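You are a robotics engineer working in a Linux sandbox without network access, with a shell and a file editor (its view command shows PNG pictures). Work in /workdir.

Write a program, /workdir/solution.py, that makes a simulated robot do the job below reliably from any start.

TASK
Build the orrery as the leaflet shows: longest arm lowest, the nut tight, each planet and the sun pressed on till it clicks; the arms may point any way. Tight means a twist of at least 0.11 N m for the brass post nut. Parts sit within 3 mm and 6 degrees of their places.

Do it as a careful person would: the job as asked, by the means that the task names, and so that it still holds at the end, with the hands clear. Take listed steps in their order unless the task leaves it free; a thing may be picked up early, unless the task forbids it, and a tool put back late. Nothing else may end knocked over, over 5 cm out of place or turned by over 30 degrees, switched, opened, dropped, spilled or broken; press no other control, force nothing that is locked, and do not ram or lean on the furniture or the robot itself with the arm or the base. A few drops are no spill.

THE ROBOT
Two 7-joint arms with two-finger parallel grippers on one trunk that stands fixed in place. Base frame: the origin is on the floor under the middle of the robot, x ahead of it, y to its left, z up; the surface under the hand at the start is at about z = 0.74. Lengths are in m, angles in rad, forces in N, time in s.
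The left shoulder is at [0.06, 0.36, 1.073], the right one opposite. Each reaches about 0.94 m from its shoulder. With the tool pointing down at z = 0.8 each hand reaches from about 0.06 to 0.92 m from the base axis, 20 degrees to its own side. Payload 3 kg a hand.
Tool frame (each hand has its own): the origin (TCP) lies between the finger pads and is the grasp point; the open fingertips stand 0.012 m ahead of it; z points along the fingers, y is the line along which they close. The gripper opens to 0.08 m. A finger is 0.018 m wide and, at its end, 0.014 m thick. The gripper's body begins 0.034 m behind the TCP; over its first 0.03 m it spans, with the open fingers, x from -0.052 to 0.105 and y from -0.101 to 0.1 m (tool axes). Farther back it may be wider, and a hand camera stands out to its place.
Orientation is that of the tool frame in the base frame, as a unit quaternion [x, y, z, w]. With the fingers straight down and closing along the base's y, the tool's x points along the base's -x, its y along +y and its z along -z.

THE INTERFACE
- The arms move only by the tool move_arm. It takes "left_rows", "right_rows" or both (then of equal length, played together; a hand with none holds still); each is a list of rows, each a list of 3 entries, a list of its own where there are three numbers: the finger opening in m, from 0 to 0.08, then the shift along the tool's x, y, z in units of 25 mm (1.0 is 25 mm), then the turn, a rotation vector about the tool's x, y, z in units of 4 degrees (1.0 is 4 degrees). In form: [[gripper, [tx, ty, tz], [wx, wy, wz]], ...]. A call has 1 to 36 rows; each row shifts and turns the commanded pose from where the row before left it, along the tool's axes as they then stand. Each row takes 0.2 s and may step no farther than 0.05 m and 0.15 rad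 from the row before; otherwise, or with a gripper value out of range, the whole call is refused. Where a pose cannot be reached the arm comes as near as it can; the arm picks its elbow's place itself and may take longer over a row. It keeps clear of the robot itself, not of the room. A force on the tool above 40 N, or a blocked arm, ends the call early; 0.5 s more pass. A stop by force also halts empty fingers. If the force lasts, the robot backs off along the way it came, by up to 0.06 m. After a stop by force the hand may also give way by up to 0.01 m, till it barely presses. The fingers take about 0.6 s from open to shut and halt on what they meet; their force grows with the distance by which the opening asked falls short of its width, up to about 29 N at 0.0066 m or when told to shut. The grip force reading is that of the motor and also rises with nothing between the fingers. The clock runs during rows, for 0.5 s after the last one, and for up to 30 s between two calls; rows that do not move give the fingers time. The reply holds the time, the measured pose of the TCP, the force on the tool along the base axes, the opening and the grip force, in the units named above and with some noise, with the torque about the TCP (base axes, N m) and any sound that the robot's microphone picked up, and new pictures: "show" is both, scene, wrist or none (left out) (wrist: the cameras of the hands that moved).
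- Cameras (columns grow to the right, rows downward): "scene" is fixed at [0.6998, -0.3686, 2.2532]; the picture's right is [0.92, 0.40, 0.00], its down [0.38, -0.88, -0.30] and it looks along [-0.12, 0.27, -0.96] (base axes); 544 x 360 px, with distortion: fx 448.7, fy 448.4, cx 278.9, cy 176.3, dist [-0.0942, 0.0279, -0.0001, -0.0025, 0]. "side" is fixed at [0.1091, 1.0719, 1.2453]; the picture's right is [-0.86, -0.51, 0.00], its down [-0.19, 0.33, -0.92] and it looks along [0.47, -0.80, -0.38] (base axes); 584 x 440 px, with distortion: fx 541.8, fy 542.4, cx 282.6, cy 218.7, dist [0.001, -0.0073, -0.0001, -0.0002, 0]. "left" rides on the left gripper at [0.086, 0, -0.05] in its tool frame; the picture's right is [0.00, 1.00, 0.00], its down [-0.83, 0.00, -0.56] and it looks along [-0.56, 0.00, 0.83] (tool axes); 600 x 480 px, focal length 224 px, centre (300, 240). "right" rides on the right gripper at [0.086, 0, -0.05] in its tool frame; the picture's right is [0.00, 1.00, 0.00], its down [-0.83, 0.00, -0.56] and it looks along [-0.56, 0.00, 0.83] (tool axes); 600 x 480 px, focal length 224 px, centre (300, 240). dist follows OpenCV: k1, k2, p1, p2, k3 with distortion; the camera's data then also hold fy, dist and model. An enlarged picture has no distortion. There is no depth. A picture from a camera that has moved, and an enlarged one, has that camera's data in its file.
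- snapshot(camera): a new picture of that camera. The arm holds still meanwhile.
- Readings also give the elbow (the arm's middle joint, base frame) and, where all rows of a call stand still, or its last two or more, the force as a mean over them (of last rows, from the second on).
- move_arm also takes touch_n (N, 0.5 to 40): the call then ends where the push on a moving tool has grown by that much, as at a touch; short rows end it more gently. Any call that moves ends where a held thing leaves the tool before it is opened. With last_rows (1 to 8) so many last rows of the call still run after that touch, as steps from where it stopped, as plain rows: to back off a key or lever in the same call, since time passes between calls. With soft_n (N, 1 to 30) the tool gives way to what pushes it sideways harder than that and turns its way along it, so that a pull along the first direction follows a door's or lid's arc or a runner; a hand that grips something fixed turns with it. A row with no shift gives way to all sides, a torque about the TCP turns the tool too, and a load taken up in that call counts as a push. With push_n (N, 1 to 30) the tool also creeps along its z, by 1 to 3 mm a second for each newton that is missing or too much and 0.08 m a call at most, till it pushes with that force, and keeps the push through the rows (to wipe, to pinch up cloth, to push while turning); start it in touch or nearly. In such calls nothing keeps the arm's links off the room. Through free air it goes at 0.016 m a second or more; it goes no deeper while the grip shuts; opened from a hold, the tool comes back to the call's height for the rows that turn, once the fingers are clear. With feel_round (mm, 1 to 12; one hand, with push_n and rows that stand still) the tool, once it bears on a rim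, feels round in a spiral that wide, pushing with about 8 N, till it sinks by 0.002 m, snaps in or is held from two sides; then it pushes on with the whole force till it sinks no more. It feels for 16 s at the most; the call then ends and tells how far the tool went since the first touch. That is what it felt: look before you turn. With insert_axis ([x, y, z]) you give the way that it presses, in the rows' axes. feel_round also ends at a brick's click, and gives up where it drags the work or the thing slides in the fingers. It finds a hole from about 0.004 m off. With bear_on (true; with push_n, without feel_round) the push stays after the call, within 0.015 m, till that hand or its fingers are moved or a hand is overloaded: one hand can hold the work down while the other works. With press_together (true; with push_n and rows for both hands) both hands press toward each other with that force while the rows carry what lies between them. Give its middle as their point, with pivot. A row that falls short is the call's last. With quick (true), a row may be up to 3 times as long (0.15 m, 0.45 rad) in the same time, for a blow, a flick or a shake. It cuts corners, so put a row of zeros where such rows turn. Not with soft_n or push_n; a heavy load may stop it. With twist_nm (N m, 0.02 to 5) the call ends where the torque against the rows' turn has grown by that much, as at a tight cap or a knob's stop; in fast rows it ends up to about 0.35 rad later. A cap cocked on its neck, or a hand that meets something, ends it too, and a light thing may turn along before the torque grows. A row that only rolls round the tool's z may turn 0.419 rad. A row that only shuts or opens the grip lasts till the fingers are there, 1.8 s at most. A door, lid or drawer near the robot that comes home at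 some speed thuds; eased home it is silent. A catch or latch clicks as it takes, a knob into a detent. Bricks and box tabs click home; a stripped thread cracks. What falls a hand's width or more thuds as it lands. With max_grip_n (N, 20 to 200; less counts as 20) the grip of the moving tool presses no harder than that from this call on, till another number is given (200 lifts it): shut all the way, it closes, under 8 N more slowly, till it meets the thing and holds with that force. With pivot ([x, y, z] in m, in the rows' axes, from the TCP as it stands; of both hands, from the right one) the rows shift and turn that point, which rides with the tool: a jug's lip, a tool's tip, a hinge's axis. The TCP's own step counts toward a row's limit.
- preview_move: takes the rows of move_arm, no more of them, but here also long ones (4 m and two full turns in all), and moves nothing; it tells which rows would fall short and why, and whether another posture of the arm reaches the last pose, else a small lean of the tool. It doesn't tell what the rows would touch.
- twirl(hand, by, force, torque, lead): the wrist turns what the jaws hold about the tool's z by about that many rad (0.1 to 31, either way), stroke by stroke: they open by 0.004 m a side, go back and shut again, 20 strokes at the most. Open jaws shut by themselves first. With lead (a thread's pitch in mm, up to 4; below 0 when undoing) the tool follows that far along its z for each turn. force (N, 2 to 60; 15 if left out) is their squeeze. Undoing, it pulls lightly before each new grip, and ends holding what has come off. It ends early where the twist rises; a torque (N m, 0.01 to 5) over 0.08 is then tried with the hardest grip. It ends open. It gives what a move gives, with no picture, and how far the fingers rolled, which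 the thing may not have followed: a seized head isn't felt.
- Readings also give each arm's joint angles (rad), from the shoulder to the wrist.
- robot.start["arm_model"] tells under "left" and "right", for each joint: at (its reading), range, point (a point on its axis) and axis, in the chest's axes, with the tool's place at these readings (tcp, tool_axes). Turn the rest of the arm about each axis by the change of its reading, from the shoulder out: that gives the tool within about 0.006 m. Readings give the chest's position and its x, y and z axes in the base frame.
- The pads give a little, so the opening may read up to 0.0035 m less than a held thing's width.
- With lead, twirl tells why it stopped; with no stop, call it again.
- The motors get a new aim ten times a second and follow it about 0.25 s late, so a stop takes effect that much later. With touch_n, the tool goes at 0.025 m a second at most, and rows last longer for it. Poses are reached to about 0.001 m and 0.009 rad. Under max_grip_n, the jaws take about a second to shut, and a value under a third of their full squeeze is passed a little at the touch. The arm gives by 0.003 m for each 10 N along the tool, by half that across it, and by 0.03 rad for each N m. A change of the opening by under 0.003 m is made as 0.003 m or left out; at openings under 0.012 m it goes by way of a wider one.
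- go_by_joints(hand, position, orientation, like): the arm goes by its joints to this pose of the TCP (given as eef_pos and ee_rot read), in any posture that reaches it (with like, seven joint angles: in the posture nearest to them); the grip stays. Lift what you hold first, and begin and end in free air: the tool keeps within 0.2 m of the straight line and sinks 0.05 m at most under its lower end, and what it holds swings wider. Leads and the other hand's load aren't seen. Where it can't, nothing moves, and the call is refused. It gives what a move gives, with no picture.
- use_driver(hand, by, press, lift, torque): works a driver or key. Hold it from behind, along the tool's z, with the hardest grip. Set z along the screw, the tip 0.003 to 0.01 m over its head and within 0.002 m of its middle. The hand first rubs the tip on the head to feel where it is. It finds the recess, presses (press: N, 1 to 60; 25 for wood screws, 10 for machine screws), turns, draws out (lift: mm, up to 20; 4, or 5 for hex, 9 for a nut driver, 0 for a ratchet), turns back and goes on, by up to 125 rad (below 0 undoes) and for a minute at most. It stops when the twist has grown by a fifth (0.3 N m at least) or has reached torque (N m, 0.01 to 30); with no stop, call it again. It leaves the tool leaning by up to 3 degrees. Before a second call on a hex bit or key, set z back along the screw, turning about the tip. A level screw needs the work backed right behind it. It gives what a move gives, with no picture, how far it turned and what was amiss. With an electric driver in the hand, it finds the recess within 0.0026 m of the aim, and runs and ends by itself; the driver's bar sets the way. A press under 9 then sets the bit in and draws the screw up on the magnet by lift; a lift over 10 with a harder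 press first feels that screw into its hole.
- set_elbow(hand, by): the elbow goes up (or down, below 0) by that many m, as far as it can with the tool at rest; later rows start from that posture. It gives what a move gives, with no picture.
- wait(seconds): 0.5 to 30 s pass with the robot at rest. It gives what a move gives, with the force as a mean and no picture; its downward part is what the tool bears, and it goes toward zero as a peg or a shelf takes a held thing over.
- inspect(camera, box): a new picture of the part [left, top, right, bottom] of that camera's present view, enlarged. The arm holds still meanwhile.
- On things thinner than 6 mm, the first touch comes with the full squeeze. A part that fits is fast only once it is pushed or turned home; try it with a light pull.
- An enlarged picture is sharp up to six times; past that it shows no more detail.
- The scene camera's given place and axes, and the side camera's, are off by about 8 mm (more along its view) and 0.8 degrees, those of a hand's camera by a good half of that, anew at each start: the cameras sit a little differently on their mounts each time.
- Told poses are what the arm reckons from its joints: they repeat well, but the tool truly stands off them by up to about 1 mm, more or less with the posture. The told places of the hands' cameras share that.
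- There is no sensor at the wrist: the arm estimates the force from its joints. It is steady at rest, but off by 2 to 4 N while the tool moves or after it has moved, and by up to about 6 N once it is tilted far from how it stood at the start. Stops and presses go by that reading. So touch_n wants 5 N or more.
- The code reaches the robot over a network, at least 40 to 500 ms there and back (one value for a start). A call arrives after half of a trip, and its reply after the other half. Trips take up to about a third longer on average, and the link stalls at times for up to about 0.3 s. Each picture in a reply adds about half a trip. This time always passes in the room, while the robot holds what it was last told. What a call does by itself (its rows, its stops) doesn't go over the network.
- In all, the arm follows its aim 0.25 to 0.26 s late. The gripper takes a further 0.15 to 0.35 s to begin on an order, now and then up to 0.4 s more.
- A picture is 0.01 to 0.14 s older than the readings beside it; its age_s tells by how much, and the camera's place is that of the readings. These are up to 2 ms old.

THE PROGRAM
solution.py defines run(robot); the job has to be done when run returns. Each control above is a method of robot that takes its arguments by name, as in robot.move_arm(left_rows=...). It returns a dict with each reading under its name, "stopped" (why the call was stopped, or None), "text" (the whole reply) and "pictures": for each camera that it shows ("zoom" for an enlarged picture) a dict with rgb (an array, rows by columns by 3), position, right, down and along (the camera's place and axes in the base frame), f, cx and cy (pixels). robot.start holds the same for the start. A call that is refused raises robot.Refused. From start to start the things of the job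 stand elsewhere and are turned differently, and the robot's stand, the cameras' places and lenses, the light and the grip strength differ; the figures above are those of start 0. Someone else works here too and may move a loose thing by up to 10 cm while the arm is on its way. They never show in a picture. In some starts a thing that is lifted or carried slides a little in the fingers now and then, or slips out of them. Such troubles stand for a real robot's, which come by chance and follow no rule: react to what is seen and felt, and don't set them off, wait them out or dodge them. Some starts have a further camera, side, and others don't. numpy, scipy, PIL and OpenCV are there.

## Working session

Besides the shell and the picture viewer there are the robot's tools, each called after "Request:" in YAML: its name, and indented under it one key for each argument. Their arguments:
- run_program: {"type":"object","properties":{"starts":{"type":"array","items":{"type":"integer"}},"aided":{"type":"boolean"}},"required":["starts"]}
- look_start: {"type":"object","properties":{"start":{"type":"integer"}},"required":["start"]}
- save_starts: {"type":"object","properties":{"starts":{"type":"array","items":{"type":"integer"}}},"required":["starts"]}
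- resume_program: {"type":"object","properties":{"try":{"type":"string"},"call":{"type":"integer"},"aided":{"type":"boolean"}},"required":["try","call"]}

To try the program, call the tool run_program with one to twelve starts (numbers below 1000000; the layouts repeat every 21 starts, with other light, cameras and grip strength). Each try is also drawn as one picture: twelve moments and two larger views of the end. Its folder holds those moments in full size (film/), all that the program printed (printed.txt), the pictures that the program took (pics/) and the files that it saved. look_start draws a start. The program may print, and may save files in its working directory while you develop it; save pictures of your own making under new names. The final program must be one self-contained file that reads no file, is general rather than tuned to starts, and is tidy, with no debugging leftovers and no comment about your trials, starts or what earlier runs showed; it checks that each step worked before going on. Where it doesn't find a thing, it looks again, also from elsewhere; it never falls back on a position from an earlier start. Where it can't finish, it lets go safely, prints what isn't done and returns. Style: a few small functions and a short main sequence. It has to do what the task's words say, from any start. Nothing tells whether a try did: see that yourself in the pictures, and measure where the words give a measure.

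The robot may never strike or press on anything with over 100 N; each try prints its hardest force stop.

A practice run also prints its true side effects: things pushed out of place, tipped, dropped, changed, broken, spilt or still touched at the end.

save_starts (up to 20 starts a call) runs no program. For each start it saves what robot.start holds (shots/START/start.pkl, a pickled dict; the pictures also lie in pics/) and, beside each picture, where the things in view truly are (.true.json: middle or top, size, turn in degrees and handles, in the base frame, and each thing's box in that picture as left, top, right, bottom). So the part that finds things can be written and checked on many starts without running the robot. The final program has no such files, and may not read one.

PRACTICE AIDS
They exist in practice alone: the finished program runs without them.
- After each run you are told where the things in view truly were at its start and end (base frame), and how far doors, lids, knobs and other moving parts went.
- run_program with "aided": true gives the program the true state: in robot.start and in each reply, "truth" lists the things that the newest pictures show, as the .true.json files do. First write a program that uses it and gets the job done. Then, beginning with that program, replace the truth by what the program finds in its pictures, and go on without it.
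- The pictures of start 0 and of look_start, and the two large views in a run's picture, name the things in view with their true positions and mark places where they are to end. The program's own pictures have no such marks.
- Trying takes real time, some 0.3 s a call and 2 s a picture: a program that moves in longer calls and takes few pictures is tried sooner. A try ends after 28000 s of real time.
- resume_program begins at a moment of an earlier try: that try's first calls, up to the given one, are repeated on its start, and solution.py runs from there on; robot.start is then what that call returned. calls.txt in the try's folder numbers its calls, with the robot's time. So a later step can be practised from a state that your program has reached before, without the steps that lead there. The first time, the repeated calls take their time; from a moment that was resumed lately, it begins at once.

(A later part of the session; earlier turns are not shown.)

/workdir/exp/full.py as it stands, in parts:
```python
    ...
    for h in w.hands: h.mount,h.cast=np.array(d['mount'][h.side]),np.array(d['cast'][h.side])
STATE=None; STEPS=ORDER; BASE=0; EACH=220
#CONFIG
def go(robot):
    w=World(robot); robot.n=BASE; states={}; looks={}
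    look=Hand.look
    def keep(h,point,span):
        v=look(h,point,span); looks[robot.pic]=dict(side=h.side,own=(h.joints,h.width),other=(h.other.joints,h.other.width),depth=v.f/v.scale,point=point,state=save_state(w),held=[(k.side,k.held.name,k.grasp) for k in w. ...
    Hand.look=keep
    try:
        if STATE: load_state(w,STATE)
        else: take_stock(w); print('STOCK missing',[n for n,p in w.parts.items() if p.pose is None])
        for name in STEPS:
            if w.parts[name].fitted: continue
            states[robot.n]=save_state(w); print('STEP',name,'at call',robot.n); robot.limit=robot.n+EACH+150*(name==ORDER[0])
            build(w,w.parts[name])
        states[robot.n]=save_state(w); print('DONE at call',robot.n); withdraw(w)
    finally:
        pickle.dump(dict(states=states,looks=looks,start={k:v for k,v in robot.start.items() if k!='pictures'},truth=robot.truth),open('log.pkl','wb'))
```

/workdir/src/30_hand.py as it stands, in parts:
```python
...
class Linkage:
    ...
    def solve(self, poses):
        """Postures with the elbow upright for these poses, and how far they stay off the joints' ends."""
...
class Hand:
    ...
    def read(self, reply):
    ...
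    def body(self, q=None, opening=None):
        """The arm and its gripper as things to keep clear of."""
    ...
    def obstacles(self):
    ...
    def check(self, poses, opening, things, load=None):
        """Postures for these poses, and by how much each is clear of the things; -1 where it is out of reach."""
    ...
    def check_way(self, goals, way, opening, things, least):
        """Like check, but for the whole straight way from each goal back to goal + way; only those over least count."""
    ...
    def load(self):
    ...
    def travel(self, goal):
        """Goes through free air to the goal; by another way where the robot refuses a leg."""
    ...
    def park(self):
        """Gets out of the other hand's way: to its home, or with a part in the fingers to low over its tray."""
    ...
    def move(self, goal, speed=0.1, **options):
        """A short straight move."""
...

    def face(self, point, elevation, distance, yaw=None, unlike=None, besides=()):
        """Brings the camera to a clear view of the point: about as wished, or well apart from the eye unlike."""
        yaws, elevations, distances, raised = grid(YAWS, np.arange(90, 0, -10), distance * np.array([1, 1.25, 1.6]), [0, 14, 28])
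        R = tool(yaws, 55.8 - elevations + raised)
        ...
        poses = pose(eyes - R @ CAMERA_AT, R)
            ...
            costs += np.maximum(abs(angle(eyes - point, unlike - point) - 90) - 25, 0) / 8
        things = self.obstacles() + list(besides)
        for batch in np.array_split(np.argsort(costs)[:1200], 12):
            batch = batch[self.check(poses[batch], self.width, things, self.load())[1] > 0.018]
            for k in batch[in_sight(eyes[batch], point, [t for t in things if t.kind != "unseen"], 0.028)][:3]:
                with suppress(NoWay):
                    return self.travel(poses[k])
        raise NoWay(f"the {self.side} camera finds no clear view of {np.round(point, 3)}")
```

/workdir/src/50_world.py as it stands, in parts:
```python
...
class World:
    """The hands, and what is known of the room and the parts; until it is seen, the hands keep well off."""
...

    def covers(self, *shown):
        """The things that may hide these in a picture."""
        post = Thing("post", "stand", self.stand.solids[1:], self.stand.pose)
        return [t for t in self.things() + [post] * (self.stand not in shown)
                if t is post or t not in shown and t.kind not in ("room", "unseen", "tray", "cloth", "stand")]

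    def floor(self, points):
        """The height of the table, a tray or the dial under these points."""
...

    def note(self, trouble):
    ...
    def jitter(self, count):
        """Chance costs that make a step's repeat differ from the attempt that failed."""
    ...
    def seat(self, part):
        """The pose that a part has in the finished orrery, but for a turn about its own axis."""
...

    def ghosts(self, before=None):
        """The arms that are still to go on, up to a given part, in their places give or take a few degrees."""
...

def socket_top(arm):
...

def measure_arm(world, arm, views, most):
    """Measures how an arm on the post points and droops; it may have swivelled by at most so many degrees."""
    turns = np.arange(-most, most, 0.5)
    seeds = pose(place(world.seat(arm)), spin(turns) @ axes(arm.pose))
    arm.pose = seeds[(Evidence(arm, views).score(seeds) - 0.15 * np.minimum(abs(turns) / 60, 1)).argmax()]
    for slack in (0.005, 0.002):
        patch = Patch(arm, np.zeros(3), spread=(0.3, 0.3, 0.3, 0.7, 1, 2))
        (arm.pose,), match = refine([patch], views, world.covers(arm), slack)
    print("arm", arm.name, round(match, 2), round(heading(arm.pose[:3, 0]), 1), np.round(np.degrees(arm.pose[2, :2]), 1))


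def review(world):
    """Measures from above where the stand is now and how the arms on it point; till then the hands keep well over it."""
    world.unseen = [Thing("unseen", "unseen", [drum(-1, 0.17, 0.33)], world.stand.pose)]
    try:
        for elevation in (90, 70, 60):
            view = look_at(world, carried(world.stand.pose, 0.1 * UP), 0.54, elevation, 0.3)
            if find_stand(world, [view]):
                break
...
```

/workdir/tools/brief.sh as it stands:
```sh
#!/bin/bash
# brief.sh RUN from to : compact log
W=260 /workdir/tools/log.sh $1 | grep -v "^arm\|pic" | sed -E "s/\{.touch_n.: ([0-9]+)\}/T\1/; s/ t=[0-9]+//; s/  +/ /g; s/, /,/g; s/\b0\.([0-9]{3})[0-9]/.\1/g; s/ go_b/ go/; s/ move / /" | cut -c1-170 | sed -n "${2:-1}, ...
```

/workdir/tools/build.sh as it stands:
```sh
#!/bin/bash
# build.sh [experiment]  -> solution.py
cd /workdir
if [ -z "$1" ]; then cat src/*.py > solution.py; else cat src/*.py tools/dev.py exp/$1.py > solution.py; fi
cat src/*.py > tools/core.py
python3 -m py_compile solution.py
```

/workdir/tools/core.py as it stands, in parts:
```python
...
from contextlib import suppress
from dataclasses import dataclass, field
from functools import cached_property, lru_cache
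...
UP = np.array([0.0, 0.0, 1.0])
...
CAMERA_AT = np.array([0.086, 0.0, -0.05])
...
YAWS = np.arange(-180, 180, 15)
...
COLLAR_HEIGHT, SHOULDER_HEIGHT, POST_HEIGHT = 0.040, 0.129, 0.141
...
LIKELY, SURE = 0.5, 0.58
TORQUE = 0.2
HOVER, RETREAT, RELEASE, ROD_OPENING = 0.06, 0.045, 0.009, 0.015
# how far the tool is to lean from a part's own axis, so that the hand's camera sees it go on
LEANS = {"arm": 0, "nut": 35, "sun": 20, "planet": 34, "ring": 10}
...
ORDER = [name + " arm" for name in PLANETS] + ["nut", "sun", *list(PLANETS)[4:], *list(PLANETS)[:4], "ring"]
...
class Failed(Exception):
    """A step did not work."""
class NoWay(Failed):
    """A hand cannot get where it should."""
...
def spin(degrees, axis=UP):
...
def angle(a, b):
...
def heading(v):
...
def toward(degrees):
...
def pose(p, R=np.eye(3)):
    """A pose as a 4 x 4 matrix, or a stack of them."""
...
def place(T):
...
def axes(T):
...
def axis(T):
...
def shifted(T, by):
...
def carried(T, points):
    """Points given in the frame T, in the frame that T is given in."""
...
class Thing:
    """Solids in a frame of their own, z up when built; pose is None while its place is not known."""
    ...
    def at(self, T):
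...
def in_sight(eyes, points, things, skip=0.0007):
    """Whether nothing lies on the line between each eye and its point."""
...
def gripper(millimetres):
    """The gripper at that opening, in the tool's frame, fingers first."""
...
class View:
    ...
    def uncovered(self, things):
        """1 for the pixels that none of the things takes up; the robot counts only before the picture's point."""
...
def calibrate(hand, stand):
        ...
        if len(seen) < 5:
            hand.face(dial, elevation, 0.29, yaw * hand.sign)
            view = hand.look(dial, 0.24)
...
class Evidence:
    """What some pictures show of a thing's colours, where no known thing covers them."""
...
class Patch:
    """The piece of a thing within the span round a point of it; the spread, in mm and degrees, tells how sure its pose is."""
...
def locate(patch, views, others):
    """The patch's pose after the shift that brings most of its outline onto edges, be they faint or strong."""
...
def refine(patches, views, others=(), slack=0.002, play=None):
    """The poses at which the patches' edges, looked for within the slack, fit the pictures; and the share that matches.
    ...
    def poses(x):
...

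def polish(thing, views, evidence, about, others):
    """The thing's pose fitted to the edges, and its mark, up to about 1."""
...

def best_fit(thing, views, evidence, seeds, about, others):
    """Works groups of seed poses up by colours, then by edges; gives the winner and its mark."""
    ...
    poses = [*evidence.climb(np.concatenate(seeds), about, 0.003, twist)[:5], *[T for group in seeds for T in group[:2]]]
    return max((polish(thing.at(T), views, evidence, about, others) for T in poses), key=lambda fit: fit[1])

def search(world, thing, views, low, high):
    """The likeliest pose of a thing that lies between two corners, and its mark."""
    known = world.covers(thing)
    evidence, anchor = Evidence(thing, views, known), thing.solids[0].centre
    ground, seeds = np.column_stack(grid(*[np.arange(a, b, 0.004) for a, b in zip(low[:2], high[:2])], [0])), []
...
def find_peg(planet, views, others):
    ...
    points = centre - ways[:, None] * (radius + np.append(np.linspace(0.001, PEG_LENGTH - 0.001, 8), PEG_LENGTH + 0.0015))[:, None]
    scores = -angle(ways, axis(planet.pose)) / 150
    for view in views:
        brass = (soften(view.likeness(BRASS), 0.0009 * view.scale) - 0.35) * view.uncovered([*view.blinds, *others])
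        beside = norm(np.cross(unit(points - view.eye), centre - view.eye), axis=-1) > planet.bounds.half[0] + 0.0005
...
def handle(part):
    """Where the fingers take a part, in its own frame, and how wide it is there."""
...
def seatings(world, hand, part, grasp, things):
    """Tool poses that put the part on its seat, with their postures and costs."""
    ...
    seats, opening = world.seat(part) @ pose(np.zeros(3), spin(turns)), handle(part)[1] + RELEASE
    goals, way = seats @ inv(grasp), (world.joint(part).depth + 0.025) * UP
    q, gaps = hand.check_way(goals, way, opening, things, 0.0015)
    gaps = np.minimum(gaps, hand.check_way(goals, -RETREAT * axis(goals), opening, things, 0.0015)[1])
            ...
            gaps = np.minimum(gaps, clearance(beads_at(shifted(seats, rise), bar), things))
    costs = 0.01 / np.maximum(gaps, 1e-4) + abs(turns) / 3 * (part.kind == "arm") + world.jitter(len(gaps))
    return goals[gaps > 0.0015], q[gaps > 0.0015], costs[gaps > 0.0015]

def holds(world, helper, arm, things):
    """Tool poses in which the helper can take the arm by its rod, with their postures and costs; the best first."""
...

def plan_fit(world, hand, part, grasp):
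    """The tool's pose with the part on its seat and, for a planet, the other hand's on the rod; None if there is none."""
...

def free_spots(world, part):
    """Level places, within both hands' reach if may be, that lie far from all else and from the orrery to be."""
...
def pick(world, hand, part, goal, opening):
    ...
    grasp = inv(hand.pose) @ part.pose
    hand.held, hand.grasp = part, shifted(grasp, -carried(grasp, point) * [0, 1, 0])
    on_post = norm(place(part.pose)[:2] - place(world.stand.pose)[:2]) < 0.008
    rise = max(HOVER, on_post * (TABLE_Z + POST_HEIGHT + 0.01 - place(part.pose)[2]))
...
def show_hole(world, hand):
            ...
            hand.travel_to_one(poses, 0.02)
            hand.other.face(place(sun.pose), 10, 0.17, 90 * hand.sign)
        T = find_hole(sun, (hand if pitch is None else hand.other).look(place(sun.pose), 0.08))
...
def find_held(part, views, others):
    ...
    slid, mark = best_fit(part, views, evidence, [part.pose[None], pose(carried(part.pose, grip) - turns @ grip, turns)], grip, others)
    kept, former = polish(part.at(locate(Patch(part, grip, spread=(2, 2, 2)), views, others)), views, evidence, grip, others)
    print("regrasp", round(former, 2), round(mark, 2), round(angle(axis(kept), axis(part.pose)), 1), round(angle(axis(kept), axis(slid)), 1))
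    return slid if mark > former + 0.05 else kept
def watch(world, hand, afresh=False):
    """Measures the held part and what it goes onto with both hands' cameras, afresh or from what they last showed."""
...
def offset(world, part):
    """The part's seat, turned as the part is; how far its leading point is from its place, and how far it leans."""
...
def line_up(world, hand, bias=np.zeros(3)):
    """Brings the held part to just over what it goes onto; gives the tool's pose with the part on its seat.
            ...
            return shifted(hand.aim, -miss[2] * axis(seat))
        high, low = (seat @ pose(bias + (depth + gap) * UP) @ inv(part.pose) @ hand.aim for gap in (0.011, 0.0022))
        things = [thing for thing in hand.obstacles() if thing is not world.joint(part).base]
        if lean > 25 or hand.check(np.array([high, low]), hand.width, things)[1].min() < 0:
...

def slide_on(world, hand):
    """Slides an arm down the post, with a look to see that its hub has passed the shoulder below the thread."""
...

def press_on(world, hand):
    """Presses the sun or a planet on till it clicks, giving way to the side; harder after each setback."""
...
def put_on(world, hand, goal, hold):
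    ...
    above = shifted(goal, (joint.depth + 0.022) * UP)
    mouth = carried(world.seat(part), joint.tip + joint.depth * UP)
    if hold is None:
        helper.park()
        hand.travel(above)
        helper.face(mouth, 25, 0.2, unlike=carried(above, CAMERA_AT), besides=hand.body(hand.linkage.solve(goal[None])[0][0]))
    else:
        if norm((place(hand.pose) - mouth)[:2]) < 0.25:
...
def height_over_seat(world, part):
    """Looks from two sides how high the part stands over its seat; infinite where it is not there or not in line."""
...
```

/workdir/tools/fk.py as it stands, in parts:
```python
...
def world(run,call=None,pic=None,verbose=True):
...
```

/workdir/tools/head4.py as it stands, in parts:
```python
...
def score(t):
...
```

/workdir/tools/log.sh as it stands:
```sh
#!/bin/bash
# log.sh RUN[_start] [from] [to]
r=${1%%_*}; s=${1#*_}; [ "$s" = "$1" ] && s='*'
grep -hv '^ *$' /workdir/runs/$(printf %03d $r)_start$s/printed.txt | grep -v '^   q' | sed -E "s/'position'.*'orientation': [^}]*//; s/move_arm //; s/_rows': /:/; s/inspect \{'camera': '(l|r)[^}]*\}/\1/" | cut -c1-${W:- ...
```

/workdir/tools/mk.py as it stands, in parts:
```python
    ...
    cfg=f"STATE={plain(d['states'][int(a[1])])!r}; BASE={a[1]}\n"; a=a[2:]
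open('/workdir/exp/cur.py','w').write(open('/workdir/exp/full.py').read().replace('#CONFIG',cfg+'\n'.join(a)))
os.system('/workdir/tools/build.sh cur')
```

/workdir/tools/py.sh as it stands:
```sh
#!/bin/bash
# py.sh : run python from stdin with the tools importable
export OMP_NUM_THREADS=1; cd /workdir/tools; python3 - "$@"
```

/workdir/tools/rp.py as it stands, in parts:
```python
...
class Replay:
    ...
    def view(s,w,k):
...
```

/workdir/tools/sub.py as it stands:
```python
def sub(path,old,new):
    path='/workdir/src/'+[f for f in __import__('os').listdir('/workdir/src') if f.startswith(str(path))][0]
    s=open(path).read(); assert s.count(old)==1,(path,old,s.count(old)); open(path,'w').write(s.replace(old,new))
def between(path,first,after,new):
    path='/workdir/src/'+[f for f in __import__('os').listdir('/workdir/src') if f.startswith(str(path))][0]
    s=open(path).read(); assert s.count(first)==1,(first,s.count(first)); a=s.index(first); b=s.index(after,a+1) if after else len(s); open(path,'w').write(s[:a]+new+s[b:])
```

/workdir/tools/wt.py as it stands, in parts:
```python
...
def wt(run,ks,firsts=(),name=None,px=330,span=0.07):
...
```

```bash
cd /workdir && tools/py.sh <<'E'
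from sub import *
# viewpoints
between(30,'    def face(self, point','        yaws, elevations, distances, raised','''    def viewpoints(self, point, elevation, distance, things, yaw=None, unlike=None):
        """Poses with a clear view of the point, the best first: about as wished, or well apart from the eye unlike."""
''')
s=open('/workdir/src/30_hand.py').read()
i=s.index('        things = self.obstacles() + list(besides)')
s=s[:i]+'''        for batch in np.array_split(np.argsort(costs)[:1200], 12):
            batch = batch[self.check(poses[batch], self.width, things, self.load())[1] > 0.018]
            yield from poses[batch[in_sight(eyes[batch], point, [t for t in things if t.kind != "unseen"], 0.028)][:3]]

    def face(self, point, elevation, distance, besides=(), **wishes):
        """Brings the camera to a clear view of the point."""
        for T in self.viewpoints(point, elevation, distance, [*self.obstacles(), *besides], **wishes):
            with suppress(NoWay):
                return self.travel(T)
        raise NoWay(f"the {self.side} camera finds no clear view of {np.round(point, 3)}")


'''
open('/workdir/src/30_hand.py','w').write(s)
sub(40,'hand.face(dial, elevation, 0.29, yaw * hand.sign)','hand.face(dial, elevation, 0.29, yaw=yaw * hand.sign)')
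sub(70,'hand.other.face(place(sun.pose), 10, 0.17, 90 * hand.sign)','hand.other.face(place(sun.pose), 10, 0.17, yaw=90 * hand.sign)')
# covers
between(50,'    def covers(','    def floor(','''    def covers(self, *shown):
        """The other parts, which may hide these in a picture; of the stand, only its post."""
        post = Thing("post", "stand", self.stand.solids[1:], self.stand.pose)
        parts = [part for part in self.parts.values() if part.pose is not None and part not in shown]
        return [post if part is self.stand else part for part in parts]

''')
sub(45,'    known = world.covers(thing)\n','    known = world.covers(thing) + world.props[2:3]\n')
sub(45,'''    scores = -angle(ways, axis(planet.pose)) / 150
''','''    scores = -np.interp(angle(ways, axis(planet.pose)), [0, 5, 20, 180], [0, 0.1, 1.2, 2])
    alike = [thing for thing in others if thing.kind in ("arm", "nut")]
''')
sub(45,'view.uncovered([*view.blinds, *others])','view.uncovered([*view.blinds, *alike])')
sub(50,'''    def ghosts(''','''    def mouth(self, part):
        """The point at which a part first meets what it goes onto."""
        joint = self.joint(part)
        return carried(self.seat(part), joint.tip + joint.depth * UP)

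    def ghosts(''')
between(50,'def measure_arm(','def review(','''def measure_arm(world, arm, views, most):
    """Measures how an arm on the post points and droops; it may have swivelled by at most so many degrees."""
    planet, turns, fits = world.parts[arm.name.split()[0]], np.arange(-most, most, 0.5), []
    on_top = [replace(planet.solids[0], centre=place(world.joint(planet).seat))] if planet.clicked or planet.fitted else []
    whole, seeds = Thing(arm.name, "arm", arm.solids + on_top), pose(place(world.seat(arm)), spin(turns) @ axes(arm.pose))
    evidence, others = Evidence(whole, views), world.covers(arm, planet)
    scores = evidence.score(seeds)
    for k in {scores.argmax(), (scores - abs(turns) / 80).argmax()}:
        T, mark = polish(Patch(whole.at(seeds[k]), np.zeros(3), spread=(0.3, 0.3, 0.3, 0.7, 1, 2)), views, evidence, others, 0.005)
        fits.append((mark - 0.1 * min(abs(turns[k]) / 20, 1), T))
    mark, arm.pose = max(fits, key=lambda fit: fit[0])
    print("arm", arm.name, round(mark, 2), round(heading(arm.pose[:3, 0]), 1), np.round(np.degrees(arm.pose[2, :2]), 1))


''')
sub(10,'from dataclasses import dataclass, field','from dataclasses import dataclass, field, replace')
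between(45,'def polish(','def best_fit','''def polish(patch, views, evidence, others, slack=0.002):
    """The patch's pose fitted to the edges, and its mark, up to about 1."""
    for reach in (slack, slack / 2):
        (patch.thing.pose,), match = refine([patch], views, others, reach)
    return patch.thing.pose, 0.5 * match + 0.7 * evidence.score(patch.thing.pose[None])[0]


''')
sub(45,'polish(thing.at(T), views, evidence, about, others)','polish(Patch(thing.at(T), about), views, evidence, others)')
sub(70,'''    kept, former = polish(part.at(locate(Patch(part, grip, spread=(2, 2, 2)), views, others)), views, evidence, grip, others)
''','''    kept = part.at(locate(Patch(part, grip, spread=(2, 2, 2)), views, others))
    kept, former = polish(Patch(kept, grip), views, evidence, others)
''')
# planning
sub(60,'''    costs = 0.01 / np.maximum(gaps, 1e-4) + abs(turns) / 3 * (part.kind == "arm") + world.jitter(len(gaps))
''','''    eyes, others = carried(goals, CAMERA_AT) + joint.depth * UP, [thing for thing in things if thing is not joint.base]
    hidden = sum(~in_sight(eyes, world.mouth(part) + aside, others) for aside in 0.008 * toward(YAWS[::4]))
    costs = 0.01 / np.maximum(gaps, 1e-4) + abs(turns) / 3 * (part.kind == "arm") + 0.5 * hidden + world.jitter(len(gaps))
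''')
sub(60,'''    goals, way = seats @ inv(grasp), (world.joint(part).depth + 0.025) * UP
''','''    goals, joint = seats @ inv(grasp), world.joint(part)
    way = (joint.depth + 0.025) * UP
''')
between(60,'def plan_fit(','def free_spots','''def plan_watched(world, hand, part, things, goals, q, costs):
    """The best of the seatings that the other hand's camera can watch."""
    for k in np.argsort(costs + abs(q - hand.joints).max(1) / 4)[:6]:
        both = things + hand.body(q[k], handle(part)[1] + RELEASE)
        for _ in hand.other.viewpoints(world.mouth(part), 25, 0.2, both, unlike=carried(goals[k], CAMERA_AT)):
            return goals[k], None
    return None


def plan_steadied(world, hand, part, things, goals, costs):
    """The best pair of a planet's seating and the other hand's hold on its arm, in which both cameras see the socket."""
    width, plans = handle(part)[1], []
    mouth, eyes = world.mouth(part) + 0.004 * UP, carried(goals, CAMERA_AT) + 0.011 * UP
    for hold, posture, cost in holds(world, hand.other, world.joint(part).base, things)[:30]:
        helper, eye = hand.other.body(posture, ROD_OPENING), carried(hold, CAMERA_AT - RETREAT * UP)
        helper.append(helper[1].at(hold @ pose(-RETREAT * UP)))
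        gaps = hand.check_way(goals, 0.035 * UP, width + RELEASE, helper, 0.005)[1]
        for k in np.flatnonzero(gaps > 0.005):
            over, apart = shifted(goals[k], 0.011 * UP), abs(90 - angle(eye - mouth, eyes[k] - mouth))
            both = [*things, helper[-1], gripper(round(1000 * width)).at(over), part.at(shifted(world.seat(part), 0.011 * UP))]
            if apart < 55 and in_sight(np.array([eye, eyes[k]]), mouth, both, 0.004).all():
                plans.append((cost + costs[k] + 0.02 / gaps[k] + (apart / 35) ** 2, goals[k], hold))
        if len(plans) > 12:
            break
    return min(plans, key=lambda plan: plan[0])[1:] if plans else None


def plan_fit(world, hand, part, grasp):
    """The tool's pose with the part on its seat and the other hand's on the rod, if it holds one; None if there is none."""
    things = [thing for thing in world.things() if thing is not part]
    goals, q, costs = seatings(world, hand, part, grasp, things)
    if not len(goals):
        return None
    if part.kind == "planet" and not (part.name in SOLO and not world.setbacks):
        return plan_steadied(world, hand, part, things, goals, costs)
    return plan_watched(world, hand, part, things, goals, q, costs)


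''')
sub(10,'TORQUE = 0.2\n','TORQUE = 0.2\nSOLO = ()\n')
# steps
between(70,'def slide_on(','def press_on','''def lower(world, hand, height):
    """Lowers the held part to that height over its seat and sees that it got there; gives the tool's pose on the seat."""
    part = hand.held
    for bias in np.array([[0.5, 0, 0], [1, 0, 0], [0.3, 0.6, 0], [0.3, -0.6, 0]]) / 1000:
        home = line_up(world, hand, bias * (part.kind == "arm"))
        over, goal = hand.aim, shifted(home, height * UP)
        hand.move(goal, 0.015, touch_n=9)
        watch(world, hand, afresh=True)
        print("past", np.round(1000 * (offset(world, part)[1] - height * UP), 1), round(1000 * place(hand.pose - goal)[2], 1))
        if abs(offset(world, part)[1][2] - height) < 0.003 and place(hand.pose)[2] < place(goal)[2] + 0.002:
            return home
        hand.move(shifted(over, 0.006 * UP), 0.03)
        watch(world, hand, afresh=True)
    raise Failed(f"the {part.name} does not slide on")


def slide_on(world, hand):
    """Slides an arm down the post, first past the shoulder below the thread, where its hub may catch."""
    home = lower(world, hand, world.joint(hand.held).depth - (POST_HEIGHT - SHOULDER_HEIGHT) - 0.008)
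    hand.move(shifted(home, -0.008 * socket_top(hand.held)[0] * UP), touch_n=10)


def set_on(world, hand):
    """Lowers the nut onto the start of the thread, or the ring to just over Saturn's flange."""
    lower(world, hand, 0.008 if hand.held.kind == "nut" else 0.001)


''')
sub(70,'''    mouth = carried(world.seat(part), joint.tip + joint.depth * UP)
    if hold is None:
        helper.park()
        hand.travel(above)
        helper.face(mouth, 25, 0.2, unlike=carried(above, CAMERA_AT), besides=hand.body(hand.linkage.solve(goal[None])[0][0]))
''','''    mouth = world.mouth(part)
    if hold is None:
        helper.park()
        hand.travel(above)
        helper.face(mouth, 25, 0.2, hand.body(hand.linkage.solve(goal[None])[0][0]), unlike=carried(goal, CAMERA_AT))
''')
sub(70,'''    hand.held, hand.grasp = part, shifted(grasp, -carried(grasp, point) * [0, 1, 0])
''','''    hand.held, hand.grasp, part.clicked = part, shifted(grasp, -carried(grasp, point) * [0, 1, 0]), False
''')
sub(70,'''    review(world)
    height = height_over_seat(world, part)
''','''    review(world)
    height = height_over_seat(world, part)
    if height == np.inf and part.clicked:
        world.note(f"the {part.name} has clicked but is not seen in its place")
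        review(world)
        height = height_over_seat(world, part)
''')
E
tools/build.sh; tools/py.sh <<'E'
from wt import *
wt('54_2',[221],[221]); wt('54_2',[225],[225]); wt('54_2',[229],[229])
R=Replay('54_2'); w=R.world(237); v=R.view(w,237); w.parts['earth'].clicked=True
t=time.time()
for n in ORDER[:8]: measure_arm(w,w.parts[n],[v],180)
print(time.time()-t)
w=R.world(237); measure_arm(w,w.parts['earth arm'],[v],180)
R=Replay('54_3'); print([k for k,e in R.d['looks'].items() if e['held'] and e['held'][0][1]=='mercury'])
E
```

```text
221 earth base 0.89
peg 8.7 2.0 [ 0.8 -0.1  1.2]
watch 0.81 [1.5 1.3 1. ]
    miss [ 0.79  1.15 22.4 ] 0.1 eye [1.5 1.3 1. ] grasp [-1.2  0.   0. ] 0.5 0.5s
225 earth base 0.93
peg 8.5 29.6 [-3.2  2.6 -0.9]
watch 0.83 [1.6 1.5 1.1]
    miss [-3.02 -8.14 22.7 ] 30.1 eye [1.6 1.5 1.1] grasp [ 2.6 -0.  -1.2] 29.7 0.5s
229 earth base 0.9
peg 7.6 2.2 [0.6 0.5 0.4]
watch 0.81 [1.3 1.4 1.3]
    miss [ 0.33 -1.49 22.57] 0.4 eye [1.3 1.4 1.3] grasp [-0.9 -0.   0.7] 0.4 0.5s
arm neptune arm 0.66 164.5 [-3.2 -0.3]
arm uranus arm 0.59 -154.8 [-2.3  0.7]
arm saturn arm 0.79 145.6 [-2.7 -1.4]
arm jupiter arm 0.67 -162.0 [-2.   0.9]
arm mars arm 0.75 146.6 [-1.8 -1.5]
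arm earth arm 0.57 -144.0 [-1.4  1.1]
arm venus arm 0.71 -10.0 [2.4 0.5]
arm mercury arm 0.8 143.5 [-1.9  0.7]
1.6044378280639648
arm earth arm 0.48 -144.0 [-1.6  1.2]
[265, 266, 267, 268, 269, 270, 271, 272, 273, 274, 275, 276, 277, 278, 279, 280, 281, 282, 283, 284, 285, 286, 299, 300, 301, 302, 303, 304, 305, 306, 307, 308, 309, 310, 311, 312, 313, 314, 315, 316, 317]
```

```bash
cd /workdir && grep "^arm neptune\|^STEP\|^Trying" runs/054_start2/printed.txt | awk '/^arm/{printf "%s ", $5; next}{printf "\n%s %s %s: ", $2,$3,$NF}' | tail -14; echo; tools/brief.sh 54_3 | awk '/STEP mercury at/{f=1} f{print; n++} n>118{exit}' | grep -v "^watch\|^base" | cut -c1-70 | sed -E 's/ w 0?\.[0-9]+ ?//' | tr '\n' ';' | cut -c1-5200
```

```text
mars arm 227: 170.1 
earth arm 269: 169.9 
venus arm 301: 169.7 
mercury arm 348: 169.7 
nut at 384: 
again: the 0.881].: 169.9 
again: the 0.881].: 169.9 
again: the 0.881].: 169.9 169.7 166.5 
sun at 494: 165.8 
mars at 556: 164.9 
earth at 616: 
again: the fingers.: 165.7 
again: the fingers.: 165.4 164.6 
again: the seen.: 
STEP mercury at call 735;#736 L go [.416,.600,.878] y-60 p30 F [1,-2,-1];#738 L go [.446,.539,.891] y90 p10 F [0,-3,-1];close mercury 0.7;#740 L [0.446,0.54,.891] y90 p10 F [0,-4,-1]cpu10 ;#741 L go [.451,0.55,.815] y-5 p-33 F [0,-5,0];#742 L T9 [0.452,.549,.755] y-5 p-33 F [-2,-7,1];#743 L [.451,.549,.755] y-5 p-33 F [-2,-6,1];#744 L T12 [.451,.549,.815] y-5 p-33 F [0,-5,-2];#745 L go [.666,.245,0.909] y19 p-22 F [-1,-4,0]cpu2 ;#746 L go [.560,-.173,1.0561] y30 p-32 F [0,-3,0];#747 L go [.562,-.173,.824] y30 p-32 F [1,-3,-1];#748 L T9 [.562,-.173,.764] y30 p-32 F [0,-3,0];#749 L [.562,-.173,.764] y30 p-32 F [-1,-3,0];#750 L [.582,-.161,.804] y30 p-32 F [0,-5,0];#751 L go [.583,.150,1.0986] y14 p-14 F [0,-4,-1];#752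 L go [.339,.380,1.1202] y-0 p0 F [0,-1,-1];#753 R go [.522,-.175,.895] y-0 p20 F [3,0,0];#755 R go [.567,-.171,.898] y-150 p10 F [2,0,2];close mercury 0.75;#757 R [.566,-.171,.898] y-150 p10 F [2,1,2]cpu4 ;#758 R go [.562,-.174,.824] y44 p-33 F [0,-2,2];#759 R T9 [0.562,-.174,.764] y44 p-33 F [1,-1,2];#760 R [.561,-.174,.764] y44 p-33 F [1,-1,2];#761 R T12 [0.562,-.174,.825] y44 p-33 F [0,-1,1];#762 R go [.582,-.301,.809] y44 p-33 F [1,0,1];#763 L [0.34,0.38,1.1202] y-0 p0 F [1,-4,-1];#764 L go [.528,.106,.867] y75 p-100 F [-2,-8,3];#766 R go [.582,-.301,.899] y44 p-33 F [0,0,2];#767 R go [.507,.065,1.031] y-10 p44 F [2,0,-1];#768 R go [.507,.066,0.941] y-10 p44 F [2,0,0];peg 2.0 2.6 [ 0.4 -0.1 0. ];miss [ 2.51 0.85 21.02] 3.9;#771 R [.508,.063,.931] y-9 p40 F [1,0,2];#772 R [.507,.064,.922] y-9 p40 F [3,0,1];miss [ 0.12 -0.86 2.24] 0.6;#775 R [.507,.064,.931] y-9 p41 F [1,1,0];#776 R [.506,.066,.922] y-9 p41 F [1,1,1];miss [0. 0.92 2.34] 0.2;#779 R [.507,.063,.930] y-9 p41 F [2,1,0];#780 R [0.507,0.065,.921] y-9 p41 F [2,0,1];miss [ 0.34 -0.34 1.9 ] 0.3;#783 R [.507,0.064,.931] y-9 p41 F [1,2,0];#784 R [.506,.064,.922] y-9 p41 F [2,1,0];miss [-0.55 -0.49 2.59] 0.3;#787 R [.507,0.064,0.931] y-9 p41 F [2,1,0];#788 R [.506,.066,.922] y-9 p41 F [1,2,-1];peg 0.5 25.7 [ 0. 0. -0.4];miss [ 2.78 -4.5 3.04] 19.7;#791 R [.507,.063,.932] y-8 p32 F [2,0,1];#792 R [0.507,.064,.923] y-7 p32 F [2,-1,2];miss [-0.11 -0.52 2. ] 0.4;#795 L [.520,.081,.872] y76 p-99 F [0,-8,1];#796 L [0.516,.062,0.876] y76 p-99 F [-1,-7,2];#797 L [.516,.062,.875] y77 p-98 F [2,-8,3];miss [ 0.18 -0.12 1.96] 0.5;#800 R [.507,0.064,.921] y-7 p32 F [2,0,1];#801 R [.507,0.064,.920] y-8 p32 F [1,0,2];#802 R [.507,.064,.920] y-7 p32 F [1,-1,5];#803 R [0.507,.064,.920] y-7 p32 F [0,-2,7];#804 R [0.507,.064,.920]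 y-7 p32 F [0,-2,10];#805 R [0.507,.064,.920] y-7 p32 F [0,-2,12];#806 R [0.507,.064,.920] y-7 p32 F [0,-2,14];#807 R [0.507,.065,.919] y-7 p32 F [-1,-3,18];#808 R [.506,.065,.919] y-7 p32 F [2,-1,19];#809 R [.507,0.065,.919] y-7 p32 F [1,-2,21];#810 R [0.508,.064,.918] y-7 p32 F [2,-3,23];#811 R [.507,.063,.941] y-8 p32 F [1,1,0];#812 L [.516,.062,.875] y77 p-98 F [1,-7,1];#813 L [.526,.105,.868] y77 p-98 F [-2,-9,3];Trying again: the mercury did not click.;#814 R go [.507,.063,.981] y-8 p32 F [1,1,1];#815 R go [.582,-0.301,.969] y-7 p32 F [2,2,0];#816 L go [.526,.105,1.0188] y77 p-98 F [-1,-8,2];#817 L go [0.604,.019,1.0651] y150 p10 F [1,-4,-3];dial 0.78 [.554 .048 .760];#819 L [0.604,.019,1.0652] y150 p10 F [0,-4,-3]cpu2 ;#820 L go [.531,.112,.966] y75 p-89 F [1,-6,2];#821 L go [.531,.112,.876] y75 p-89 F [0,-7,2];#823 R go [.509,.068,.983] y13 p32 F [2,0,1];#824 R go [.510,.068,0.943] y13 p32 F [2,0,1];peg 4.5 25.5 [ 0. 0. -0.4];miss [ 3.36 12.88 21.97] 26.3;#827 R [.510,.067,.942] y13 p32 F [1,0,1];Trying again: the mercury has turned too far in the fingers.;#828 R go [.510,.067,.982] y13 p32 F [4,0,0];#829 R go [.583,-.300,.970] y13 p32 F [2,1,1];#830 L go [.531,.112,1.0268] y75 p-89 F [2,-6,0];#831 L go [.463,.092,0.982] y43 p-40 F [-1,-5,-1];#832 L go [.499,.033,1.0653] y15 p10 F [2,-1,-2];dial 0.77 [.554 .047 .759];#834 L go [.339,.380,1.1196] y0 p0 F [0,-4,-3]cpu2 ;#835 R go [.532,-0.174,.825] y30 p-29 F [0,-1,2];#836 R T9 [.532,-.174,.766] y30 p-29 F [1,-2,5];#837 R [.531,-.174,.765] y30 p-29 F [0,-1,1];#838 R [.550,-.163,.804] y30 p-29 F [1,0,0];#839 R go [.492,-.174,.896] y0 p20 F [1,-1,1];#841 R go [.537,-.172,.899] y-165 p10 F [0,0,1];close mercury 0.73;#843 R [.537,-.172,0.9] y-165 p10 F [1,-1,1]cpu4 ;#844 R go [.531,-.174,.825] y3 p-33 F [3,-2,2];#845 R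 T9 [.531,-.174,.764] y3 p-33 F [0,0,2];#846 R [.531,-.174,.764] y3 p-33 F [0,0,2];#847 R T12 [.531,-.174,.825] y3 p-33 F [0,-1,0];#848 R go [.531,-.174,.825] y15 p-28 F [2,0,2];#849 R T9 [.531,-0.174,.765] y15 p-29 F [0,-1,2];#850 R [.531,-0.174,.765] y15 p-29 F [0,-1,2];
```

```bash
cd /workdir && tools/py.sh <<'E'
from sub import *
sub(70,'''        high, low = (seat @ pose(bias + (depth + gap) * UP) @ inv(part.pose) @ hand.aim for gap in (0.011, 0.0022))
''','''        aim = bias + 0.35 * (miss - bias) * [1, 1, 0] * (k > 0 and norm((miss - bias)[:2]) < 0.0012)
        high, low = (seat @ pose(aim + (depth + gap) * UP) @ inv(part.pose) @ hand.aim for gap in (0.011, 0.0022))
''')
E
python3 - <<'E'
s=open('/workdir/exp/full.py').read()
s=s.replace("    w=World(robot); robot.n=BASE","    global SOLO\n    if SOLO_SOME and int(robot.start['left_eef_pos'][0]*1e4)%3==0: SOLO=('earth','venus','mercury'); print('SOLO')\n    w=World(robot); robot.n=BASE").replace("EACH=220","EACH=260; SOLO_SOME=False")
open('/workdir/exp/full.py','w').write(s)
E
python3 tools/mk.py "SOLO_SOME=True"; cd tools; python3 head1.py 2>&1 | cut -c1-150
```

```text
neptune arm ['-90/-0', '-90/-0']
uranus arm ['-60/-0', '-60/-0']
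saturn arm ['-120/-0', '-120/-0']
jupiter arm ['-60/-0', '-60/-0']
mars arm ['-120/-0', '-120/-0']
earth arm ['-60/-0', '-60/-0']
venus arm ['80/-0', '90/-0']
mercury arm ['-120/-0', '-120/-0']
nut ['-165/57', '105/57']
sun ['-15/12', '15/12']
mars ['none', '120/36 h 60/-100']
earth ['-120/36 h -60/-100', 'none']
venus ['-135/36 h -75/-90', '135/36 h 75/-100']
mercury ['none', '-0/36 h 75/-100']
neptune ['135/36 h -165/-90', '-120/36 h -180/-90']
uranus ['-135/36 h -75/-100', '150/36 h -150/-100']
saturn ['-165/36 h 135/-100', '105/36 h 75/-90']
jupiter ['-120/36 h -75/-90', 'none']
ring ['-75/-0', '90/-0']
['l:mars', 'r:earth', 'l:mercury', 'r:jupiter'] 19.516125202178955
```

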